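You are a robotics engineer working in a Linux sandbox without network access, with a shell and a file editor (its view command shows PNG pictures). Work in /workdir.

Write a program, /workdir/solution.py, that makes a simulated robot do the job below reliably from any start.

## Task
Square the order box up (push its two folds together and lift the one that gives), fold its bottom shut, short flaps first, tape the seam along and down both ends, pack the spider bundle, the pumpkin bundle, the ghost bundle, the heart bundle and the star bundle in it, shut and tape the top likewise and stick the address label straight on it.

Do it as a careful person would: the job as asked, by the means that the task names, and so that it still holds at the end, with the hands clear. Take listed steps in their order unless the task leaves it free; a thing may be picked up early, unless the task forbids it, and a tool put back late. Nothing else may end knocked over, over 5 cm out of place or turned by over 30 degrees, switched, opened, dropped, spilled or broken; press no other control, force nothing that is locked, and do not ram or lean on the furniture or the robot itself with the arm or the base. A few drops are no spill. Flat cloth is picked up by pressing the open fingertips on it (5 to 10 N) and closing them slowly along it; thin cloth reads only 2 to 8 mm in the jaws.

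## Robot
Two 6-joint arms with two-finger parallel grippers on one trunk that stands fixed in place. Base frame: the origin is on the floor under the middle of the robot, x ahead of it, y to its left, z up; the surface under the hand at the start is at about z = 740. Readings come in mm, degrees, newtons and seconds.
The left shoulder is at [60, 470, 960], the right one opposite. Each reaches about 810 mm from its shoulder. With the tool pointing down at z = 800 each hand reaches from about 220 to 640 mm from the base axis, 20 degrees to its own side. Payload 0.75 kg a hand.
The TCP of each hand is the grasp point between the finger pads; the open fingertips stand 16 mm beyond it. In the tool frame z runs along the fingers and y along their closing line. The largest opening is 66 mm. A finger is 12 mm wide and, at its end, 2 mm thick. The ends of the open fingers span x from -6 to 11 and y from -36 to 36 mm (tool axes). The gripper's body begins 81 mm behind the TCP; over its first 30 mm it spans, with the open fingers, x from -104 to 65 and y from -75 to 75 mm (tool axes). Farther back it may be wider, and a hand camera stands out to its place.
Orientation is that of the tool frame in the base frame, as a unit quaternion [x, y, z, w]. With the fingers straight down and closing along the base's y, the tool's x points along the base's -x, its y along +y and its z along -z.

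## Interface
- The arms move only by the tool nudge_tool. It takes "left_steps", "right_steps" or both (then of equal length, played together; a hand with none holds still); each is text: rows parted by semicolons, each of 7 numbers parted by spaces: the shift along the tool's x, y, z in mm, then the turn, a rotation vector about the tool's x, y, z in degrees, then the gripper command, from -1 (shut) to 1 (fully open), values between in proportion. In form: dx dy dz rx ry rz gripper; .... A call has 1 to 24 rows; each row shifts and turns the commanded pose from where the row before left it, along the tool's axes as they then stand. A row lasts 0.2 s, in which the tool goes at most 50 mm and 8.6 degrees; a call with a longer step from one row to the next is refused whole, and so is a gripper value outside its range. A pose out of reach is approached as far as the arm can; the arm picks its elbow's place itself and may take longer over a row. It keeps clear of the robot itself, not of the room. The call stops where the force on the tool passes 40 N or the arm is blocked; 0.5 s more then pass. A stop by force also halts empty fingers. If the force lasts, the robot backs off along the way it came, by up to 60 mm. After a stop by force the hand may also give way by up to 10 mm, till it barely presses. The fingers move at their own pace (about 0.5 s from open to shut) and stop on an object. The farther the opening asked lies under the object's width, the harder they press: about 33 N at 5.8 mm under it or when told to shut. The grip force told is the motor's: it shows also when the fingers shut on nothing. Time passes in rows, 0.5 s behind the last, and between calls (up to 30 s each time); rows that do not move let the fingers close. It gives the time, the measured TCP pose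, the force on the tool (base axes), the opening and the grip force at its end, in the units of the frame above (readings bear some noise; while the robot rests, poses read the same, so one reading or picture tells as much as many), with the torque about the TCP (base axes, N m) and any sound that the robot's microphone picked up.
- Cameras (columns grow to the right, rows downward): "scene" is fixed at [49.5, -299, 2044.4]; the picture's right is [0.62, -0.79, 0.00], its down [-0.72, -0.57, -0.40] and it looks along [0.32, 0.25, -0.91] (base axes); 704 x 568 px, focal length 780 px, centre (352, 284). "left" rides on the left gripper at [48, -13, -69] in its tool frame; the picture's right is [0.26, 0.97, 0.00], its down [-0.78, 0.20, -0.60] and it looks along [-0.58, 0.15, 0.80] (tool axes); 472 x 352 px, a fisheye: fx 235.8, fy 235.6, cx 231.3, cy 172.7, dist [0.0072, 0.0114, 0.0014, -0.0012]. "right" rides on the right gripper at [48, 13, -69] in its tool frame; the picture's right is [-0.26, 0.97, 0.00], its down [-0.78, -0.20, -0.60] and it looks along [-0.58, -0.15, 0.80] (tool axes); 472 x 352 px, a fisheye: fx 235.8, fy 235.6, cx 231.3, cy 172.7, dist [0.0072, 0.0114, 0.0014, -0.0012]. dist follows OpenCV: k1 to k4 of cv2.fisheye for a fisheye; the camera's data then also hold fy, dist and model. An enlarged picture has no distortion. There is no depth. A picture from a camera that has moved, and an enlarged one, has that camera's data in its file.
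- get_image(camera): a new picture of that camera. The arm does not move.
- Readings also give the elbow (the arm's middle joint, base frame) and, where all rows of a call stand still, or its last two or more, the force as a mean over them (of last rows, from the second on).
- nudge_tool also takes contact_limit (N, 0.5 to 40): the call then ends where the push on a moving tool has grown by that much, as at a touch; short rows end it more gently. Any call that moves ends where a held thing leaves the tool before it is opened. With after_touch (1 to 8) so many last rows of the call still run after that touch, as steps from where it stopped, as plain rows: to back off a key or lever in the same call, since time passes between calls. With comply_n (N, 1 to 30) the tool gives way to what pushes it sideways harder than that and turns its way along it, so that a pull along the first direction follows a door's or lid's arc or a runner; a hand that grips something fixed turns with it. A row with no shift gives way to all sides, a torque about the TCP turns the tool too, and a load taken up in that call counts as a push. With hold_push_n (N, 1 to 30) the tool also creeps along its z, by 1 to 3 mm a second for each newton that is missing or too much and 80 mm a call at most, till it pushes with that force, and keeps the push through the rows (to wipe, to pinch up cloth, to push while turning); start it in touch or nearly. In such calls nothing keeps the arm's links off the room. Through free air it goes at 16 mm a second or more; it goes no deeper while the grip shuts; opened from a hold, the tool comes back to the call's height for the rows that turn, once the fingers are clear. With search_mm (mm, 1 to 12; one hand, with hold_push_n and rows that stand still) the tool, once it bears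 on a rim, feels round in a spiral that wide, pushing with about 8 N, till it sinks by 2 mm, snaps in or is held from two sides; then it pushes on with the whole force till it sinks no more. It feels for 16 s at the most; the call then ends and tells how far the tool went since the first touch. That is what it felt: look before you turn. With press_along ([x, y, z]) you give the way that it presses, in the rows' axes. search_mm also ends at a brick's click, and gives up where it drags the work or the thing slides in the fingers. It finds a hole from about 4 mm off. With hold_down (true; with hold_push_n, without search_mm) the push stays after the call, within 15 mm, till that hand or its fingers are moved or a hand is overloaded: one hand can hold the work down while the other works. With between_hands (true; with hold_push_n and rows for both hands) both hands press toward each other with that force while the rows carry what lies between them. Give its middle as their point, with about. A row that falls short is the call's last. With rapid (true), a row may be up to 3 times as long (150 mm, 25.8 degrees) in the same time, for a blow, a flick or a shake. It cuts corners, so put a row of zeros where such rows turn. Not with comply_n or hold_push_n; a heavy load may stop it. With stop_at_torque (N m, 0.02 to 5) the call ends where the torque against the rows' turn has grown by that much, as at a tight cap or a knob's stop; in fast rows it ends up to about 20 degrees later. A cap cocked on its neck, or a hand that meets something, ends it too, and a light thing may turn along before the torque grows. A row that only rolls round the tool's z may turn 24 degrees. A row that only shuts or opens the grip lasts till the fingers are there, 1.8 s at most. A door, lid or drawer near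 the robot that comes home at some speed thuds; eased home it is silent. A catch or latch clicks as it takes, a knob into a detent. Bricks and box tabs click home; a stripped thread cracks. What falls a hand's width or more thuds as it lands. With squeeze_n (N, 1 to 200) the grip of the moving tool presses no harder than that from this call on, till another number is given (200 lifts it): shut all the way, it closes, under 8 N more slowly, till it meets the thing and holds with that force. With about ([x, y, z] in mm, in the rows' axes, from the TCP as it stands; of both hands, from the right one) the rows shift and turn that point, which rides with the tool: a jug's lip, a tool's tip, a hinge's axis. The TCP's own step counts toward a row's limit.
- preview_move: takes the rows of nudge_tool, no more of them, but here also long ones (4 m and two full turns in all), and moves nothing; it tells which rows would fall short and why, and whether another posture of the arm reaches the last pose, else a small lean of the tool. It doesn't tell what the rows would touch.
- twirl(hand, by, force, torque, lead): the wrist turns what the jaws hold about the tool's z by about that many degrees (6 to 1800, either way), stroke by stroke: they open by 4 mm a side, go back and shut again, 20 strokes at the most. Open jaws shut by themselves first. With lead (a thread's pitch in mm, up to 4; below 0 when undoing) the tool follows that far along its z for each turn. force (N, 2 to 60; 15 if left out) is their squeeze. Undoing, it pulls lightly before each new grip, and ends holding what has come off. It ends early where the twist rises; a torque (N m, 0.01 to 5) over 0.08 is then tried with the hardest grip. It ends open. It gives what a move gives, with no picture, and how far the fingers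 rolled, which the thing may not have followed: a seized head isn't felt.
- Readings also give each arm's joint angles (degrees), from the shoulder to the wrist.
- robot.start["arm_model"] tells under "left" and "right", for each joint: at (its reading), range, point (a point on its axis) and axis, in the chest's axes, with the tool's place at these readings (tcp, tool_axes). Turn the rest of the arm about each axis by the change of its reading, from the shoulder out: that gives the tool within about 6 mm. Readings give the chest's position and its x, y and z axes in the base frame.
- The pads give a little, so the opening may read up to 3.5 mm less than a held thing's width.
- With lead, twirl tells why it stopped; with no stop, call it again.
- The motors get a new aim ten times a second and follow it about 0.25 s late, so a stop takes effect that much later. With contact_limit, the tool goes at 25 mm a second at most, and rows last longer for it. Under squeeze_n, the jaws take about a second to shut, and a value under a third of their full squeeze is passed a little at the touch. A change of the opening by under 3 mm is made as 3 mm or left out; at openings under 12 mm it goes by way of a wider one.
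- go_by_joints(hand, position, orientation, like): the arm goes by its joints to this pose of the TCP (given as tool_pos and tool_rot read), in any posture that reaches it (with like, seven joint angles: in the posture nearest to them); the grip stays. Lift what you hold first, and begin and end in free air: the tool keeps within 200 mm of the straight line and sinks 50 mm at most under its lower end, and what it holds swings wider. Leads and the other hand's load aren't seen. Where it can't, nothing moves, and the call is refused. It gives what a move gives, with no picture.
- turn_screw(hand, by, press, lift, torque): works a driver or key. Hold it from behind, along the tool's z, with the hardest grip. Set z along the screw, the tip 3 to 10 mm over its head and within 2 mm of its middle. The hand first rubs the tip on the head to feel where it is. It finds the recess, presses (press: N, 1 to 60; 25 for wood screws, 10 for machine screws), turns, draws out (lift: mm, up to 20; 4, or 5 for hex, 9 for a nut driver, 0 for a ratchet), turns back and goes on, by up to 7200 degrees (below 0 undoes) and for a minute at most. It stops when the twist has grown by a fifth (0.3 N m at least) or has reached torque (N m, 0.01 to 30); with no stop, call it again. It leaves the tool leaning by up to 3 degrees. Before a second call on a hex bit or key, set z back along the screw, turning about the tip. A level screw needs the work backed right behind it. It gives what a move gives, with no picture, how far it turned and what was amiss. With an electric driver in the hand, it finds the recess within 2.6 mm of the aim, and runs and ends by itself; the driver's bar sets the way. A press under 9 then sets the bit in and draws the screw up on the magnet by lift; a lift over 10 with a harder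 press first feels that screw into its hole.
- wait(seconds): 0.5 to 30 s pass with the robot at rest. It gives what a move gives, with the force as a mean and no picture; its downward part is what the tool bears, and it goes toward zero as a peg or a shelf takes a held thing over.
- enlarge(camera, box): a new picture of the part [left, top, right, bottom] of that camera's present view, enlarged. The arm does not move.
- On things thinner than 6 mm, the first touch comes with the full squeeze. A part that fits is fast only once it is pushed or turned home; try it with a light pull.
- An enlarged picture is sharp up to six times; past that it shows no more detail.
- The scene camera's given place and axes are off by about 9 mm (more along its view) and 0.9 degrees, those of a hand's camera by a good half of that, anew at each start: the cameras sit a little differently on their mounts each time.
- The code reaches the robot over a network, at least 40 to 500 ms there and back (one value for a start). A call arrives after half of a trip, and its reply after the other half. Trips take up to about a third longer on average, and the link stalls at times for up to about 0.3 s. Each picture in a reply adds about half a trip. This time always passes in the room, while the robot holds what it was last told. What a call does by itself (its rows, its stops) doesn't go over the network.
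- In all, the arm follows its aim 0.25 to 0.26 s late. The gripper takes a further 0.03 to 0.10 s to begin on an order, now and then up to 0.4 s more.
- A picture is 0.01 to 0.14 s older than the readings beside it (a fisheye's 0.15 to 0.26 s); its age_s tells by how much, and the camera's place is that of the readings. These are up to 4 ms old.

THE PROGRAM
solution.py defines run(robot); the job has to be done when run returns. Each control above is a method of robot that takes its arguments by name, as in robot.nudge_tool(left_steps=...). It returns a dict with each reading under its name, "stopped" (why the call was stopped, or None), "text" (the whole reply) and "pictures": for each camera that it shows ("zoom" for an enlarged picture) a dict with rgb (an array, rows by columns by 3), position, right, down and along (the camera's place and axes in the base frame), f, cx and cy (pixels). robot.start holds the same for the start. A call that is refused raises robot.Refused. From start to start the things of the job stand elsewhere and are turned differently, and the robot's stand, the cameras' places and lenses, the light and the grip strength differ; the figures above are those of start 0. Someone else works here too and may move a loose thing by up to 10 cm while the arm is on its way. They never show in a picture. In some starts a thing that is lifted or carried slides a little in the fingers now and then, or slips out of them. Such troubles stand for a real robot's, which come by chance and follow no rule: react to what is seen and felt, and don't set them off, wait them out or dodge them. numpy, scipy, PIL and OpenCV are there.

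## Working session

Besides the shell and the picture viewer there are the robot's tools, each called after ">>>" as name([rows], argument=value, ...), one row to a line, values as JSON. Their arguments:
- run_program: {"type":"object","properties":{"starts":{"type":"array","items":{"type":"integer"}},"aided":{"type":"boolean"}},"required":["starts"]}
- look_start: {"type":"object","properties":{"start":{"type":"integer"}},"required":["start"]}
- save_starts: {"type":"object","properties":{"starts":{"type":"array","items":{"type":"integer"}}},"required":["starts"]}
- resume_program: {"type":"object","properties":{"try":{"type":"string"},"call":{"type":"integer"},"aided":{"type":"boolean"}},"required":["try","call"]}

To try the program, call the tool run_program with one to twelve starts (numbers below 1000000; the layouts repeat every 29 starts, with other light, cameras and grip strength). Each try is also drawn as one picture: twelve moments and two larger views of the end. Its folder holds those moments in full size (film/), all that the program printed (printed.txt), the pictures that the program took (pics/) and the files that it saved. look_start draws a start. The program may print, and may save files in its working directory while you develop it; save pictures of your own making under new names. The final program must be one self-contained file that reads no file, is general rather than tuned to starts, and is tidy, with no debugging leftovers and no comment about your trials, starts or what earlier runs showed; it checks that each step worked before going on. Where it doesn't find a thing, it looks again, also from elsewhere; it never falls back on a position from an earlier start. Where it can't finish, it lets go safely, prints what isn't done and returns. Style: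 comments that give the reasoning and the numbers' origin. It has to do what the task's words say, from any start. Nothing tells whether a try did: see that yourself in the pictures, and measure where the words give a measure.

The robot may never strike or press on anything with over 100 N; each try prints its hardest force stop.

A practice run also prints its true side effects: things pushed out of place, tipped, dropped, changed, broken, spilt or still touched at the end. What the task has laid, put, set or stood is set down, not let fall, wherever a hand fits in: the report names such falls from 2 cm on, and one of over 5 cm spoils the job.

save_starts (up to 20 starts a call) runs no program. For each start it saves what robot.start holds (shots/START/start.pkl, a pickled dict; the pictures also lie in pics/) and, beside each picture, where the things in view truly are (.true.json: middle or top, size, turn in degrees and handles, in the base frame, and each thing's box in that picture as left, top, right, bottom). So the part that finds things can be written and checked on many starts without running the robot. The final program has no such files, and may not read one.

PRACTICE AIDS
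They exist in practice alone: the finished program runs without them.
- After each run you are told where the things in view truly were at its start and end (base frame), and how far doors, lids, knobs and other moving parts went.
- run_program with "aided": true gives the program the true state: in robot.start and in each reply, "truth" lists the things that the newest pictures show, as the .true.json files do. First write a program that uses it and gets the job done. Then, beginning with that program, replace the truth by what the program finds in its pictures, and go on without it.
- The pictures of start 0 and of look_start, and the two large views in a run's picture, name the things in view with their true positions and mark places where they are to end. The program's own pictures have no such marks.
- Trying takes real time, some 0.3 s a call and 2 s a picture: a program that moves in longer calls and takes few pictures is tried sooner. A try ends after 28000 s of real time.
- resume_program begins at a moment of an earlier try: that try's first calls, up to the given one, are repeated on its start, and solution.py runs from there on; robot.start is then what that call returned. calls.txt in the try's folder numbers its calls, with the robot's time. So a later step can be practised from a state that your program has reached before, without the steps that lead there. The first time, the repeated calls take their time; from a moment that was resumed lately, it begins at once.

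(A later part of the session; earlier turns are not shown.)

```bash
cd /workdir; cat src/3_motion.py src/4_things.py src/5_poses.py
```

```text
# ---------------------------------------------------------------- moving

# The joints are soft. From comparing commands with readings: each stays behind its command by a dead band
# (degrees), sags under the arm's weight (degrees), and gives way to a load by its stiffness (N m / rad).
DEAD_BAND = np.array([0.13, 0.92, 0.5, 0.2, 0.2, 0.35])
SAG = np.array([0.0, 0.85, 0.3, 0.0, 0.1, 0.0])
STIFFNESS = np.array([150.0, 265.0, 170.0, 70.0, 40.0, 12.0])
# Corners of a finger (tool axes, from the tip of its pad), to tell where it shows in its own camera.
FINGER_HULL = np.array([[x, y, z] for z, xs, back in ((1, (-7, 7), 4), (-46, (-9, 24), 22), (-64, (-10, 31), 42), (-101, (-12, 42), 50))
                        for x in xs for y in (-1, back)], float)
# A hand camera's place, and the middle of what it sees past the fingers (tool axes, from the fingertips).
CAMERA = {hand: (np.array([48, -13 * side, -85]), unit([-0.4, 0.1 * side, 0.9])) for hand, side in SIDE.items()}


class Row(NamedTuple):
    """One step of an arm: the pose meant, its joint readings, the lead over friction, and the pose commanded."""
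    aim: Pose
    joints: np.ndarray
    lead: np.ndarray
    command: Pose


class Arm:
    def __init__(self, hand, rig, reply):
        self.hand, self.rig = hand, rig
        self.load = None            # balls round what it holds
        self.contact = ZERO         # where it pushes, in the tool's axes from the fingertips
        self.read(reply)
        self.restart(self.width)

    def read(self, reply):
        R = Rotation.from_quat(reply[self.hand + '_tool_rot']).as_matrix()
        q = np.delete(np.array(reply[self.hand + '_joint angles'], float), 2)
        # The pose is told more finely than the joints.
        fine = inverse(self.hand, Pose(reply[self.hand + '_tool_pos'] + TIP * R[:, 2], R))
        self.q = fine if fine is not None and np.abs(fine - q).max() < 0.3 else q
        self.width = reply[self.hand + '_width']
        self.force = np.array(reply[self.hand + '_wrist_force'], float)

    def restart(self, gap, sag=SAG):
        """Take the command, which is never told, to be what holds the arm where it is."""
        self.sag = SAG.copy()
        self.row = Row(self.pose.but(gap=gap), self.q, np.zeros(6), forward(self.hand, self.q - sag))

    @property
    def pose(self):
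        return self.rig.tool(self.hand, self.q)

    @property
    def aim(self):
        """The last pose asked for, by the newest estimate of the rig."""
        return self.rig.tool(self.hand, self.row.joints).but(gap=self.row.aim.gap, push=self.row.aim.push)

    def balls(self, q=None, gap=None):
        return balls(self.hand, (self.q if q is None else q) + self.rig.x[Rig.PART[self.hand][:6]],
                     self.row.aim.gap if gap is None else gap, self.load)

    def reaches(self, *poses, degrees=5):
        joints = [self.rig.joints(self.hand, pose) for pose in poses]
        return all(spare(q) > degrees for q in joints) and (np.abs(np.diff(joints, axis=0)) < 120).all()

    def row_to(self, aim, last, q=None):
        """Command beyond the aim by the dead band, against the sag, and by what the push will bend the arm."""
        q = self.rig.joints(self.hand, aim) if q is None else q
        if spare(q) < 1.5 or np.abs(q - last.joints).max() > 90:
            raise OutOfReach(f'the {self.hand} hand cannot get to {aim.p.round()}')
        lead = np.clip(last.lead + 8 * (q - last.joints), -DEAD_BAND, DEAD_BAND)
        _, _, p, R = links(self.hand, q + 0.01 * np.eye(7, 6))
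        point = p + R @ self.contact
        torque = (point[:6] - point[6]) @ aim.push / 1000 / math.radians(0.01)
        return Row(aim, q, lead, forward(self.hand, q + lead - self.sag + np.degrees(torque / STIFFNESS)))

    def learn(self):
        """After a move through free air, what is left between aim and reading is sag."""
        self.sag = self.sag + 0.8 * (self.q - self.row.joints)
        if np.abs(self.sag - SAG).max() > 3.5:
            self.restart(self.row.aim.gap)


class Stopped(Trouble):
    """The robot ended a call early, by force or because something left the fingers."""


class Motion:
    """Both arms, moved in true coordinates."""

    def __init__(self, robot, rig):
        self.robot, self.rig = robot, rig
        self.arm = {hand: Arm(hand, rig, robot.start) for hand in HANDS}
        self.overview = View('scene', robot.start['pictures']['scene'])
        self.sounds = []
        self.random = np.random.default_rng(0)

    def call(self, name, **arguments):
        reply = getattr(self.robot, name)(**arguments)
        if 'left_tool_pos' in reply:
            for arm in self.arm.values():
                arm.read(reply)
        self.sounds += re.findall(r'heard: (.*)', reply['text'])
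        return reply

    def go(self, mm=25, deg=6, rest=0, touching=False, **paths):
        """Move one hand or both in straight lines through a pose or a list of poses, by so many mm and degrees a row."""
        paths = {hand: [path] if isinstance(path, Pose) else path for hand, path in paths.items()}
        rows = {hand: [self.arm[hand].row._replace(aim=self.arm[hand].aim)] for hand in paths}
        for goals in zip(*paths.values()):
            starts = [rows[hand][-1].aim for hand in paths]
            # A push grows by 5 N a row at the most.
            n = max(max(a.steps_to(b, mm, deg), math.ceil(norm(b.push - a.push) / 5)) for a, b in zip(starts, goals))
            for hand, a, b in zip(paths, starts, goals):
                for k in range(1, n + 1):
                    rows[hand].append(self.arm[hand].row_to(a.toward(b, k / n), rows[hand][-1]))
        self.play({hand: path[1:] + path[-1:] * rest for hand, path in rows.items()}, touching)

    def play(self, paths, touching):
        """Send rows, split where a step would pass the robot's limits of 50 mm and 8.6 degrees."""
        steps, last = [], {hand: self.arm[hand].row for hand in paths}
        for rows in zip(*paths.values()):
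            n = max(last[hand].command.steps_to(row.command, 45, 8.4) for hand, row in zip(paths, rows))
            steps += [{hand: row._replace(command=last[hand].command.toward(row.command, k / n))
                       for hand, row in zip(paths, rows)} for k in range(1, n + 1)]
            last = steps[-1]
        for first in range(0, len(steps), 24):
            text = {hand: [] for hand in paths}
            for step in steps[first:first + 24]:
                for hand, row in step.items():
                    a, b = self.arm[hand].row.command, row.command
                    shift = a.R.T @ (b.p - a.p - TIP * (b.R[:, 2] - a.R[:, 2]))
                    grip = np.clip(2 * row.aim.gap / OPEN - 1, -1, 1)
                    text[hand].append(' '.join(f'{v:.3f}' for v in (*shift, *turn_of(a.R.T @ b.R), grip)))
                    self.arm[hand].row = row
            reply = self.call('nudge_tool', **{hand + '_steps': '; '.join(rows) for hand, rows in text.items()})
            if reply['stopped']:
                for hand in paths:
                    self.arm[hand].restart(self.arm[hand].row.aim.gap, sag=0)
                raise Stopped(reply['stopped'])
        if not touching:
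            for hand in paths:
                self.arm[hand].learn()

    def settle(self, *hands, mm=1.5):
        """Take up what the last move through free air has left over. A joint that went too far backs off and comes
        again from the same side: turning it round would bring in its friction twice, and that is not known so well."""
        for _ in range(3):
            paths = {}
            for arm in (self.arm[hand] for hand in hands):
                if norm(arm.pose.p - arm.aim.p) > mm:
                    row, need = arm.row._replace(aim=arm.aim), arm.row.joints - arm.q
                    over = (row.lead * need < 0) & (np.abs(row.lead) > 0.7 * DEAD_BAND)
                    row = row._replace(lead=np.where(over, row.lead, np.clip(row.lead + 8 * need, -DEAD_BAND, DEAD_BAND)))
                    back = arm.row_to(row.aim, row, row.joints - 0.3 * over * np.sign(row.lead))
                    paths[arm.hand] = [back, back, *[arm.row_to(row.aim, back, row.joints)] * 2]
            if paths:
                self.play(paths, False)

    def grip(self, **gaps):
        """Open or shut, and give the fingers their half second and the 0.4 s by which they may start late."""
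        self.go(rest=3, touching=True, **{hand: self.arm[hand].aim.but(gap=gap) for hand, gap in gaps.items()})

    def clearance(self, hand, q, things, gap=None):
        """For each posture, the least gap from the arm to the things and to the other arm."""
        middles, radii = self.arm[hand].balls(q, gap)
        others, other_radii = self.arm['right' if hand == 'left' else 'left'].balls()
        between = (norm(middles[..., None, :] - others) - other_radii).min(-1) - 15
        return (np.minimum(things.distance(middles[..., :-3, :]), between[..., :-3]) - radii[:-3]).min(-1)

    def route(self, hand, goal, things, gap):
        """Joint postures from here to the goal that keep clear of the things: straight, else by one or two random stops."""
        start = self.arm[hand].row.joints
        ends = self.clearance(hand, np.array([start, goal]), things, gap)

        def line(a, b):
            return np.linspace(a, b, int(np.abs((b - a) / [2, 2, 2.5, 4, 4, 5]).max()) + 2)[1:]

        def clear(path):
            # 25 mm are kept, but near the ends no more than these have.
            away = [np.abs((path - end) * [1, 1, 1, 0.4, 0.5, 0.2]).max(1) for end in (start, goal)]
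            need = np.minimum(25, np.minimum(ends[0] - 3 + away[0], ends[1] - 3 + away[1]))
            return (self.clearance(hand, path, things, gap) > need).all()

        def by(*stops):
            points = [start, *stops, goal]
            return np.vstack([line(a, b) for a, b in zip(points, points[1:])])

        def stop(near, scale):
            raised = near + scale * (self.random.normal(size=6) * [15, 10, 12, 20, 15, 20] + [0, -12, -8, 0, 0, 0])
            return np.clip(raised, RANGE[:, 0] + 5, RANGE[:, 1] - 5)

        if clear(by()):
            return by()
        for scale in (0.4, 0.7, 1.0, 1.5, 2.0):
            tries = [by(stop(start + (goal - start) * self.random.random(), scale)) for _ in range(25)]
            tries += [by(stop(start, scale), stop(goal, scale)) for _ in range(25)]
            for path in sorted(tries, key=len):
                if clear(path):
                    return path
        raise OutOfReach(f'the {hand} hand finds no free way')

    def travel(self, hand, pose, things, pace=2):
        """Go to a pose by the joints, round the things. The path has a posture every 2 degrees; pace of them make a row."""
        arm, goal = self.arm[hand], self.rig.joints(hand, pose)
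        if spare(goal) < 2:
            raise OutOfReach(f'the {hand} hand cannot get to {pose.p.round()}')
        gap = arm.row.aim.gap if pose.gap is None else pose.gap
        rows = [arm.row]
        for q in self.route(hand, goal, things, max(gap, arm.row.aim.gap))[::-pace][::-1]:
            rows.append(arm.row_to(self.rig.tool(hand, q).but(gap=gap), rows[-1], q))
        self.play({hand: rows[1:] + rows[-1:]}, False)

    def vantage(self, hand, target, distance, things, wish=None, steep=40):
        """A free pose whose camera looks down on the target, at least so steeply.

        Of many drawn by lot it takes the one nearest to the wished wrist angles, else to the present posture.
        """
        camera, sight = CAMERA[hand]
        found = []
        for R in Rotation.random(3000, random_state=1).as_matrix():
            if (R @ sight)[2] < -sin(steep) and R[2, 2] < -0.3:
                pose = Pose(target - R @ (camera + distance * sight), R, OPEN)
                q = self.rig.joints(hand, pose)
                if spare(q) > 8:
                    cost = norm((q - self.arm[hand].q) * [2, 2, 2, 1, 1, 0.6]) if wish is None else norm(q[3:] - wish)
                    found.append((cost, q, pose))
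        for _, q, pose in sorted(found, key=lambda item: item[0]):
            if self.clearance(hand, q, things, OPEN) > 30:
                return pose
        raise OutOfReach(f'the {hand} hand finds no place to look at {target.round()} from')

    def view(self, camera, around=None, masked=HANDS):
        """A picture, with the robot's parts masked out. Around a point, the scene camera's is enlarged to 520 mm."""
        if camera == 'scene' and around is not None:
            whole = self.overview
            middle = whole.pixels(around, self.rig.eye(whole))
            half = 260 * whole.focal[0] / norm(around - whole.told.p) * np.array([1, 0.81])
            middle = np.clip(middle, half, whole.free.shape[::-1] - half)
            reply = self.call('enlarge', camera=camera, box=[round(v) for v in (*(middle - half), *(middle + half))])
        else:
            reply = self.call('get_image', camera=camera)
        view = View(camera, next(iter(reply['pictures'].values())))
        if camera != 'scene':
            arm = self.arm[camera]
            view.joints, read = arm.q, forward(camera, arm.q)
            view.play = 0.06 * norm(arm.aim.push)       # under a push the links flex beyond what the motors tell
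            for side in (-1, 1):
                corners = (FINGER_HULL + [0, arm.width / 2, 0]) * [1, side, 1]
                edges = corners[:, None, None] + (corners[None, :, None] - corners[:, None, None]) * np.linspace(0, 1, 6)[:, None]
                view.hide(read.p + edges.reshape(-1, 3) @ read.R.T, 13)
            view.free[view.rays(np.stack(np.indices(view.free.shape)[::-1], axis=-1)) @ view.told.R[:, 2] < cos(58)] = 0
        view.eye = self.rig.eye(view)
        for hand in set(masked) - {camera}:
            middles, radii = self.arm[hand].balls()
            view.hide_balls(middles, radii + 14)
        return view


# ---------------------------------------------------------------- the things on the table

def block(low, high):
    low, high = np.array(low, float), np.array(high, float)
    return (low + high) / 2, np.eye(3), (high - low) / 2


def standing(x, y, size, turns=(0,)):
    """Cuboids on the table, about (x, y) in a thing's own axes. Several turned ones make a drum."""
    return [(np.array([x, y, TABLE + size[2] / 2]), spin(2, deg), np.array(size) / 2) for deg in turns]


# Sizes as measured in the pictures, each in the thing's own level axes.
FLAT_BOX = Solids.of(standing(HALF_WIDE, 0, (370, 240, 12)))
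BOARD = Solids.of(standing(0, 0, (190, 280, 13)))
BUNDLE_ZONE = Solids.of(standing(0, 0, (160, 256, 44)))
# The gun lies on its side, x from the handle to the roller. It is placed by the middle of its handle.
HANDLE = Solids.of([block((-60, -11, TABLE + 14), (60, 11, TABLE + 44))])
HUB = Solids.of(standing(129, 25.5, (72, 30, 57), (0, 45, 90, 135)))
GUN = HANDLE.plus(Solids.of(standing(129, 25.5, (100, 42, 58), (0, 45, 90, 135)) + standing(205, -20, (85, 55, 58))
                            + standing(65, 15, (50, 50, 58))))
GUN_MIDDLE = 29.0       # the height of the handle's middle and of the tape's
# From the handle's middle: the roller, the orange parts (roll, roller and the tape between them), and balls round all.
ROLLER, ROLLER_RADIUS = np.array([235.0, -33.5, 0.0]), 12.0
TAPE = Solids.of([([129.5, 26.5, 0], spin(2, deg), (53, 10.5, 24)) for deg in np.arange(0, 180, 22.5)]
                 + [(ROLLER, spin(2, deg), (11.5, 5, 24)) for deg in (0, 45, 90, 135)] + [([202.7, 2.7, 0], spin(2, -61.7), (47, 0.5, 24))])
GUN_BALLS = np.array([[-45, 0, 0, 20], [0, 0, 0, 20], [45, 0, 0, 24], [129, 25.5, 0, 61], [190, -10, 0, 45], [225, -25, 0, 38]], float)
# The label lies on its feeder, x along it from the end that overhangs.
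LABEL_HEIGHT = TABLE + 75
LABEL = Solids.of([block((-50, -31, LABEL_HEIGHT - 0.4), (50, 31, LABEL_HEIGHT + 0.4))])
FEEDER = Solids.of(standing(33, 0, (118, 120, 75)))

PLATE = block((-300, -900, 0), (172, 900, 838))         # the robot's own
FAR_SIDE = block((650, -200, 0), (1500, 1200, 1010))    # where the instruction cards stand
# On long ways the arms also keep above all that lies on the table, which is under 80 mm high.
ROOM = Solids.of([PLATE, FAR_SIDE, block((172, -1200, 0), (1500, 1200, TABLE + 80))])


def find_flat_box(views):
    plan = Plan(views, [450, -150, TABLE + 8], (640, 900), 3)
    return plan.best_match(card_like(plan.rgb), FLAT_BOX, range(-177, 1, 3))


def find_board(views, box):
    plan = Plan(views, [470, 170, TABLE + 13], (560, 700), 3)
    image = np.where(box.distance(plan.points) < 12, 0, board_like(plan.rgb))
    return plan.best_match(image, BOARD, range(-180, 0, 3))


def find_gun(views):
    plan = Plan(views, [430, -450, TABLE + 48], (560, 640), 3)
    return plan.best_match(red_like(plan.rgb), HANDLE.plus(HUB), range(-90, 90, 3))


def find_label(views):
    plan = Plan(views, [600, -330, LABEL_HEIGHT], (400, 560), 2)
    return plan.best_match(paper_like(plan.rgb), LABEL, range(-90, 90, 3))


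def find_table_edge(views):
    """The x at which the table begins: the gap before it is darker all along."""
    plan = Plan(views, [240, 0, TABLE], (240, 1000), 3)
    shade = np.log(plan.rgb.mean(-1) + 8)
    steps = np.nan_to_num(np.clip(shade[:, 3:] - shade[:, :-3], -0.3, 0.3)).sum(0)
    return plan.point(np.flatnonzero(steps > 0.6 * steps.max())[-1] + 0.5, 0)[0]


# ---------------------------------------------------------------- where the hands go, in the box's own terms

class Site(NamedTuple):
    """A point of the box, with u along its long walls (to the robot's right) and e across (away from the robot)."""
    c: np.ndarray
    u: np.ndarray
    e: np.ndarray

    @staticmethod
    def of(place, z):
        return Site(np.array([*place[:2], z]), heading(place[2]), heading(place[2] + 90))

    def at(self, u, e, z):
        return self.c + u * self.u + e * self.e + z * Z


def at_folds(flat, out, up, push=0):
    """Shut fingertips at the two folds of the flat box. They lean outward, so that an edge of each, which the
    fold can turn on, bears on it: flat pads would hold the fold shut."""
    return {'left': Pose(flat.at(-HALF_LONG - out, 0, up[0]), frame(leaning((-flat.u, 30)), y=-flat.u), 0, push * flat.u),
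            'right': Pose(flat.at(HALF_LONG + 2 * HALF_WIDE + out, 0, up[1]), frame(leaning((flat.u, 26)), y=-flat.u), 0,
                          -push * flat.u)}


def at_rising_fold(flat, shear, push):
    """The right hand at the fold that rises, on its arc about the lower corner."""
    corner = flat.at(HALF_LONG + 2 * HALF_WIDE * cos(shear), 0, CARD + 2 * HALF_WIDE * sin(shear))
    return at_folds(flat, 0, (0, 0))['right'].but(p=corner, push=push)


def on_upper_flap(middle, rolled, depth, dip, slant):
    """Fingers over and under the lying tube's upper near flap, with the tube rolled by so much toward standing.
    They dip against the flap's plane, and come in at a slant within it."""
    roll = turn(-rolled * middle.u)
    way = turn(-dip * middle.u) @ (middle.e * cos(slant) - middle.u * sin(slant))
    spot = -(LONG_HINGE + FLAP - depth) * middle.e + (HALF_WIDE + CARD / 2) * Z
    return Pose(middle.c + roll @ spot, roll @ frame(way, y=turn(-dip * middle.u) @ -Z))


def astride_short_flaps(top, angle, radius):
    """Fingers on both sides of each short flap, both flaps leaning toward the left by that angle."""
    way = Z * cos(angle) - top.u * sin(angle)
    return {hand: Pose(top.at(-side * (HALF_LONG + CARD / 2), 0, 0) + radius * way, frame(-way, x=-top.e))
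            for hand, side in SIDE.items()}


def on_short_flap(top, hand, angle, off=0):
    """A shut fingertip on the outside of a short flap, or so far off it. The hand leans away from the other one and
    toward the robot, which keeps its rail and second camera off the long flaps. The push is the crease's: it bends
    with 16 N mm a degree, and by 35 degrees it has begun to yield."""
    inward = top.u * SIDE[hand]
    radius = np.interp(angle, (60, 110), (50, 40))
    way, face = Z * cos(angle) + inward * sin(angle), Z * sin(angle) - inward * cos(angle)
    force = 0 if off else np.interp(angle, (30, 60, 130), (0, 4, 9))
    return Pose(top.at(-SIDE[hand] * (HALF_LONG + CARD / 2), 28, 0) + radius * way + (5 + off) * face,
                frame(leaning((-inward, np.interp(angle, (0, 40), (35, 17))), (-top.e, 18)), x=-top.e), 0, -force * face)


def between_short_flaps(top, up, gap):
    """Fingers in the gap between the short flaps: opened there, their backs hold both flaps down."""
    return Pose(top.at(0, 3, up), frame(-Z, x=-top.e), gap)


def on_long_flap(top, hand, angle, up=0, force=0):
    """A shut finger laid from outside over a long flap's edge: the far one for the left hand, the near one for the
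    right. Pressed down, its sloping back sends the flap inward, and the push goes into the table instead of sliding
    the light box. As the flap sinks, the hand steepens and draws back to its tip."""
    side = SIDE[hand]
    slope, over = np.interp(angle, (30, 42, 65, 90), (10, 15, 28, 45)), np.interp(angle, (42, 65, 80, 90), (22, 16, 10, 0))
    along, slant = (-92, 32) if hand == 'left' else (30, 25)
    ahead = spin(2, slant) @ (-side * top.e)
    way, under = ahead * cos(slope) - Z * sin(slope), -ahead * sin(slope) - Z * cos(slope)
    edge = top.at(along, side * (HALF_WIDE + CARD / 2 - FLAP * sin(angle)), CARD + FLAP * cos(angle) + up)
    return Pose(edge + over * way - (2 + 0.44 * over) * under, frame(way, x=side * np.cross(ahead, Z)), 0, -force * Z)


def across_seam(top, up, force=0):
    """The open left fingers on both long flaps, leaning back so that the gun can come near."""
    return Pose(top.at(-20, 0, 8 + up), frame(leaning((-top.u, 42)), x=-Z), OPEN, -force * Z)


def beside_seam(top, up, force=0):
    """The open left fingers on the far long flap, leaning away from the gun's way."""
    return Pose(top.at(-10, 56, 6 + up), frame(leaning((top.e, 38), (-top.u, 15)), x=-top.e), OPEN, -force * Z)


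def at_handle(gun, up=0):
    """Fingers at the gun's handle, as near to the heavy roll as they fit."""
    site = Site.of(gun, TABLE + 5)
    return Pose(site.at(32, 0, up), frame(-Z, x=site.u))


# Lifted, the gun swings in the fingers until its handle lies against the hand: its pose in the tool's axes.
HANG = 47.5
HANGING = Pose(np.array([-5, 5, -44.0]), np.array([[cos(HANG), 0, sin(HANG)], [0, -1, 0], [sin(HANG), 0, -cos(HANG)]]).T)


def with_roller(top, grasp, u, z, lean=8, push=(0, 0), skew=(0, 0)):
    """The pose that has the roller's axis at (u, z) from the middle of the shut flaps' surface. The handle stands up
    from it and leans by so much toward the left, which is the way that the gun goes."""
    gun = np.column_stack([top.u * sin(lean) - Z * cos(lean), top.u * cos(lean) + Z * sin(lean), -top.e])
    R = turn(skew[0] * top.u + skew[1] * Z) @ gun @ grasp.R.T
    return Pose(top.at(u, 0, 1.5 * CARD + z) - R @ (grasp.p + grasp.R @ ROLLER), R, 0, push[0] * top.u + push[1] * Z)


def laying_gun(gun, hang):
    """The hand on its arc about the gun's nose, which rests on the table while the gun swings back to level."""
    reach = ROLLER[0] - 32
    return at_handle(gun, reach * sin(hang)).moved(reach * (1 - cos(hang)) * heading(gun[2]))


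# The box's outer corner from its middle, and the angle of the diagonal to its length.
CORNER = np.array([HALF_LONG, HALF_WIDE]) + CARD
DIAGONAL = yaw_of(CORNER)


def at_corners(site, rolled=0, out=0, force=0):
    """Open fingers astride the far left and the near right corner: only the pads have any grip on the card.

    The box is rolled by so much about that diagonal. The hands swing about their fingertips meanwhile, so that they
    slope down to it before the half turn and after it. The angles keep the left wrist from standing straight.
    """
    diagonal, way = heading(yaw_of(site.u) - DIAGONAL), heading(yaw_of(site.u) - 50)
    roll, slope = turn(rolled * diagonal), (32 if rolled < 90 else 52) * cos(rolled)
    tips = OPEN / 2 * (sin(50) * site.u - cos(50) * site.e) - (4 + out) * way
    return {hand: Pose(site.c - side * (norm(CORNER) * diagonal - roll @ tips),
                       roll @ frame(side * way * cos(slope) - Z * sin(slope), x=Z), OPEN, side * force * diagonal)
            for hand, side in SIDE.items()}
```

```bash
cd /workdir; sed -n 1,290p src/6_job.py
```

```text
# ---------------------------------------------------------------- the job

def both(poses):
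    """A list of poses for both hands, as a path for each."""
    return {hand: [pair[hand] for pair in poses] for hand in HANDS}


def carried(pose, old, new):
    """Where a pose gets to when what it belongs to slides from one place (x, y, yaw) to another."""
    R = spin(2, new[2] - old[2])
    return pose.but(p=R @ (pose.p - [*old[:2], 0]) + [*new[:2], 0], R=R @ pose.R)


def rim(place, u, e, z=TABLE + 5):
    """Points along a rectangle that spans these ranges of u and e."""
    site, t = Site.of(place, z), np.linspace(0, 1, 11)[:, None]
    corners = [site.at(a, b, 0) for a, b in zip(np.repeat(u, 2), (*e, *e[::-1]))]
    return np.vstack([a + (b - a) * t for a, b in zip(corners, corners[1:] + corners[:1])])


class Job(Motion):
    def __init__(self, robot):
        super().__init__(robot, Rig())
        self.box = Box()
        self.board = self.gun = self.label = self.table_edge = self.stand = None

    # ------------------------------------------------------------ looking

    @property
    def place(self):
        return self.rig.x[Rig.PART['box']]

    @place.setter
    def place(self, place):
        self.rig.x[Rig.PART['box']] = place

    @property
    def top(self):
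        return Site.of(self.place, self.box.middle(self.place)[2] + SHORT_HINGE)

    def things(self):
        return ROOM.plus(self.box.panels(self.place))

    def neighbours(self):
        near = Solids.of([PLATE, FAR_SIDE])
        for solids, place in ((BOARD.plus(BUNDLE_ZONE), self.board), (GUN, self.gun), (FEEDER.plus(LABEL), self.label)):
            near = near.plus(at_place(solids, place))
        return near

    def to(self, **poses):
        for hand, pose in poses.items():
            self.travel(hand, pose, self.things())

    def park(self, *hands):
        """Out to the sides, where the arms hide least from the scene camera."""
        self.to(**{hand: Pose(np.array([270, 660 * SIDE[hand], 1000]), frame(-Z, y=Y), OPEN) for hand in hands})

    def look_from(self, hand, target, distance, **wishes):
        self.to(**{hand: self.vantage(hand, target, distance, self.things(), **wishes)})
        return self.view(hand)

    def look(self, *cameras, **doubts):
        """Fit the box in pictures from these cameras; tells whether it was found."""
        views = [self.view(camera, self.box.middle(self.place)) for camera in cameras]
        return fit_box(self.rig, self.box, views, **doubts).good

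    def see(self, *cameras, **doubts):
        if not self.look(*cameras, **doubts):
            raise Trouble('the box does not look as it should')

    def survey(self):
        self.place = 450, -100, -90
        self.park(*HANDS)
        overview = self.view('scene')
        self.place, score = find_flat_box([overview])
        self.look('scene', shear=0.1, flaps=0.3, tilt=0.2)
        views = self.views = {'scene': [overview]}
        for hand in HANDS:
            views[hand] = [self.look_from(hand, self.box.middle(self.place), distance, wish=wish) for wish, distance in (
                ((50, 60, 90), 420), ((-40, 40, -80), 330), ((0, 90, 0), 380), ((-60, 80, 40), 330))]
            target = np.array([440, 190, 770] if hand == 'left' else [470, -420, 780])
            views[hand].append(self.look_from(hand, target, 400, steep=65))
            self.rig.see_fingers(views[hand])
            for view in views[hand][:4]:
                view.eye = self.rig.eye(view)
                fit_box(self.rig, self.box, [view], shear=0.1, flaps=0.3, tilt=0.2)
            if hand == 'left':
                self.park(hand)
        overview.eye, left, right = self.rig.eye(overview), views['left'][-1], views['right'][-1]
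        left.eye, right.eye = self.rig.eye(left), self.rig.eye(right)
        self.table_edge = find_table_edge([overview])
        self.board, a = find_board([overview, left], at_place(FLAT_BOX, self.place))
        self.gun, b = find_gun([overview, right])
        self.label, c = find_label([overview, right])
        say('edge', self.table_edge, 'board', self.board, 'gun', self.gun, 'label', self.label, 'scores', np.array([score, a, b, c]) * 100)

    # ------------------------------------------------------------ choosing places

    def ease(self, poses, things=None):
        """How well the hands do at these (hand, pose): degrees to spare in the joints, or mm to the things if fewer."""
        worst = math.inf
        for hand, pose in poses:
            q = self.rig.joints(hand, pose)
            if q is None:
                return -50
            worst = min(worst, spare(q), q[2] - 22)      # the elbow is as good as straight at 22 degrees
            if things is not None:
                middles, radii = balls(hand, q + self.rig.x[Rig.PART[hand][:6]], pose.gap or 0)
                worst = min(worst, (things.distance(middles[:-7]) - radii[:-7]).min())
        return worst

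    def choose_stand(self):
        """Where both hands reach all they need on the standing box, at both heights, clear of the neighbours."""
        near = self.neighbours()

        def score(place):
            room = min(near.distance(rim(place, (-114, 114), (-79, 79))).min() - 8, (place[0] - self.table_edge - 80) / 2)
            if room < -10:
                return room - 50
            high, low = Site.of(place, TABLE + 163.5), Site.of(place, TABLE + 91)
            poses = [('right', on_upper_flap(Site.of(place, TABLE + 140), 90, -10, -8, 0)),
                     *astride_short_flaps(high, 15, 95).items()]
            for top, hand in itertools.product((high, low), HANDS):
                poses += [(hand, on_short_flap(top, hand, angle, off)) for angle, off in ((90, 0), (70, 30))]
                poses += [(hand, on_long_flap(top, hand, angle)) for angle in (0, 90)]
            for top in (high, low):
                poses += [('right', with_roller(top, HANGING, *point)) for point in ((150, 30), (-135, 0, 66), (-135, -55, 66))]
                poses += [('left', beside_seam(top, 0))]
            return min(room, self.ease(poses))

        self.stand = np.array(max(itertools.product(range(320, 411, 15), range(-160, -69, 15), (-28, -35, -42, -49)), key=score), float)
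        say('stand', self.stand, score(self.stand))

    def flap_slant(self, place):
        """The slant at which the right hand best takes the lying tube by its flap, and how well it does."""
        middle, end = Site.of(place, TABLE + CARD + HALF_WIDE), Site.of(self.stand, TABLE + 140)
        near = self.neighbours()
        ease = {slant: self.ease([('right', pose) for pose in (
            on_upper_flap(middle, 0, -20, 12, slant), on_upper_flap(middle, 0, 30, 12, slant),
            on_upper_flap(end, 90, -10, -8, slant))], near) for slant in (0, 15, 30)}
        slant = max(ease, key=lambda slant: min(ease[slant], 8) - slant / 100)
        return slant, ease[slant]

    # ------------------------------------------------------------ squaring

    def make_room(self):
        """Slide the flat box, under the right fingertips, to where the hands fit in at its folds."""
        near = self.neighbours()

        def room(place):
            return near.distance(rim(place, (-112, 262), (-122, 122))).min()

        def score(place):
            flat = Site.of(place, TABLE)
            # The left wall leans out over the neighbours while it is bent past square.
            least = min(room(place) - 4, near.distance(rim(place, (-185, -184), (-122, 122), TABLE + 45)).min() - 4,
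                        (flat.at(75, 0, 0)[0] - self.table_edge - 100) / 2, 10)
            if least > -30:
                least = min(least, self.ease(at_folds(flat, 15, (3, 3)).items(), near))
            return min(least, self.flap_slant(place)[1]) if least > -15 else least

        for _ in range(3):
            old, now = self.place.copy(), score(self.place)
            middle = Site.of(old, 0).at(75, 0, 0)
            places = [np.array([*(middle + [dx, dy, 0] - 75 * heading(yaw))[:2], yaw])
                      for dx in range(-75, 76, 15) for dy in range(-60, 61, 15) for yaw in range(-126, -73, 6)] if now < 4 else []
            worth = [score(place) - norm((place - old) * [1, 1, 2]) / 60 for place in places]
            ways = (np.linspace(old, places[k], 9) for k in np.argsort(worth)[::-1] if worth[k] > now + 2)
            way = next((way for way in ways if min(map(room, way)) > min(room(old) - 1, 3)), None)
            say('room', old, now, None if way is None else (way[-1], score(way[-1])))
            if way is None:
                return
            spot = Site.of(old, TABLE + 10).at(140, 0, 0)
            away = unit(level(spot - SHOULDER['right']))
            press = Pose(spot, frame(leaning((-away, 12)), x=-away), OPEN)
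            self.to(right=press.moved(110 * Z))
            self.see('right', 'scene', moved=(6, 2), shear=0.1)
            press = carried(press, old, self.place)
            way = np.linspace(self.place, way[-1], 9)
            self.go(right=press.moved(15 * Z))
            self.go(mm=8, touching=True, right=[carried(press, way[0], place).but(push=-9 * Z) for place in way])
            self.place = way[-1]
            self.go(right=[self.arm['right'].aim.but(push=ZERO).moved(up * Z) for up in (5, 130)])
            self.see('right', 'scene', moved=(30, 12), shear=0.1)

    def open_folds(self, seam):
        """Push the folds together and lift the right one. Tells whether it gave."""
        left, right = self.arm['left'], self.arm['right']
        self.to(**at_folds(Site.of(self.place, TABLE), 15, (100, 100)))
        self.see('left', 'right', moved=(4, 1), shear=0.1)
        flat = Site.of(self.place, TABLE)
        self.go(**both([at_folds(flat, 15, (up, up)) for up in (80, 15)]))
        # The right tip has to find the seam between two layers of card, so the table's height is felt first.
        self.go(mm=5, touching=True, **{hand: pose.but(push=-6 * Z) for hand, pose in at_folds(flat, 15, (0, 0)).items()})
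        table = np.array([left.pose.p[2], right.pose.p[2]]) - TABLE

        def tips(out, push, lift=0):
            """The left tip stays on the table, where it cannot ride up over its fold."""
            poses = at_folds(flat, out, table + (0, seam + lift), push)
            return {**poses, 'left': poses['left'].but(push=poses['left'].push - 5 * Z)}

        self.go(mm=5, right=tips(12, 0, 5)['right'])
        self.go(mm=4, right=tips(7, 0)['right'])
        self.settle('right')
        self.go(mm=3, touching=True, left=tips(0, 4)['left'])
        self.go(mm=3, touching=True, right=tips(-3, 0)['right'])
        # The creases buckle under some 25 N. The readings are led to 29 N, since the robot stops at 40.
        push = 10
        for _ in range(3):
            self.go(mm=3, touching=True, **tips(0, push))
            push = min(push + 0.6 * (29 - (right.force - left.force) @ flat.u / 2), 32)
        span = norm(right.pose.p - left.pose.p)
        peek()
        self.go(mm=4, touching=True, **tips(0, push, 25))
        peek()
        log('span', span - norm(right.pose.p - left.pose.p))
        self.go(mm=6, touching=True, left=tips(0, push)['left'], right=tips(-6, push, 60)['right'])
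        peek()
        log('span', span - norm(right.pose.p - left.pose.p))
        return table

    def square_up(self):
        table = self.open_folds(6.5)
        self.box.shear = 28
        self.see('scene', moved=(25, 8), shear=8)
        flat = Site.of(self.place, TABLE + table[1])
        stop = self.arm['left'].pose.but(push=5 * flat.u)
        rising = [at_rising_fold(flat, shear, ZERO) for shear in range(34, 77, 7)]
        self.go(mm=7, touching=True, left=[stop] * len(rising), right=[pose.but(push=5 * unit(stop.p - pose.p)) for pose in rising])
        self.go(mm=7, touching=True, left=stop, right=at_rising_fold(flat, 79, -14 * Z - 3 * flat.u))
        peek()
        self.go(mm=12, touching=True, left=[stop.but(push=ZERO).moved(out * flat.u + up * Z) for out, up in ((-12, 8), (-50, 60), (-120, 130))],
                right=[at_rising_fold(flat, shear, -14 * Z - 3 * flat.u) for shear in (82, 88, 96)])
        peek()
        self.park('left')
        self.go(mm=7, touching=True, right=[at_rising_fold(flat, shear, -force * Z) for shear, force in ((105, 13), (115, 9), (125, 7), (136, 6))])
        peek()
        log('height', self.arm['right'].pose.p[2] - flat.c[2])
        self.go(mm=8, touching=True, right=[at_rising_fold(flat, shear, -2 * Z) for shear in range(128, 87, -8)])
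        self.go(right=[self.arm['right'].aim.but(push=ZERO).moved(out * flat.u + up * Z) for out, up in ((5, 25), (60, 70))])
        self.box.shear = 90
        self.see('scene', 'right', moved=(60, 12), shear=8)

    def stand_up(self):
        """Take the tube by its upper near flap and stand it on its far flaps, at the place where it is to be shut."""
        slant, _ = self.flap_slant(self.place)

        def lying():
            return Site.of(self.place, TABLE + CARD + HALF_WIDE)._replace(c=self.box.middle(self.place))

        def held(middle, depth):
            return on_upper_flap(middle, 0, depth, 12, slant).moved(HALF_WIDE * cos(self.box.shear) * middle.u)

        self.to(right=held(lying(), -35).moved(30 * Z).but(gap=54))
        self.see('right', 'scene', moved=(4, 1))
        self.go(right=held(lying(), -15).moved(6 * Z))
        self.go(mm=10, right=held(lying(), 30))
        self.grip(right=0)
        old, middle, path = self.place.copy(), lying(), []
        old[:2] = middle.c[:2]
        for t in np.linspace(0, 1, 10):
            site = Site.of(old + (self.stand - old) * t, TABLE + 120 * sin(90 * t) + 78.5 * cos(90 * t) + 40)
            path.append(on_upper_flap(site, 90 * t, 30, 12 - 20 * t, slant).moved(HALF_WIDE * cos(self.box.shear) * site.u))
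        self.go(mm=12, deg=4, touching=True, right=path)
        peek()
        self.go(mm=5, touching=True, right=path[-1].moved(-40 * Z))
        peek()
        self.grip(right=54)
        self.go(mm=12, right=path[-1].moved(20 * Z - 8 * site.e))
        self.box.lying, self.place = False, self.stand
        self.see('scene', 'right', moved=(40, 15), shear=8, flaps=5)

    # ------------------------------------------------------------ shutting

    def lock_square(self):
        """A short flap that leans in by 16 degrees keeps the tube square, but only a square tube lets it in.
        So both are gripped, which squares it, and the right one is bent in while the left hand makes way."""
        self.to(**{hand: pose.but(gap=50) for hand, pose in astride_short_flaps(self.top, 12, 115).items()})
        self.see('left', 'right', 'scene', moved=(4, 1), shear=3)
        top = self.top
        self.go(**astride_short_flaps(top, 8, 88))
        self.go(mm=12, **astride_short_flaps(top, 4, 50))
        self.grip(left=0, right=0)
        peek()
        self.go(deg=4, touching=True, **both([astride_short_flaps(top, angle, 50) for angle in (10, 20, 30, 42)]))
        peek()
        self.grip(left=OPEN, right=OPEN)
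        self.go(**astride_short_flaps(top, 25, 115))
        self.box.shear, self.box.flaps = 89, np.array([0, 17, 0, -17.0])
        self.see('left', 'right', 'scene', moved=(20, 8), shear=3, flaps=(3, 8, 3, 8))
```

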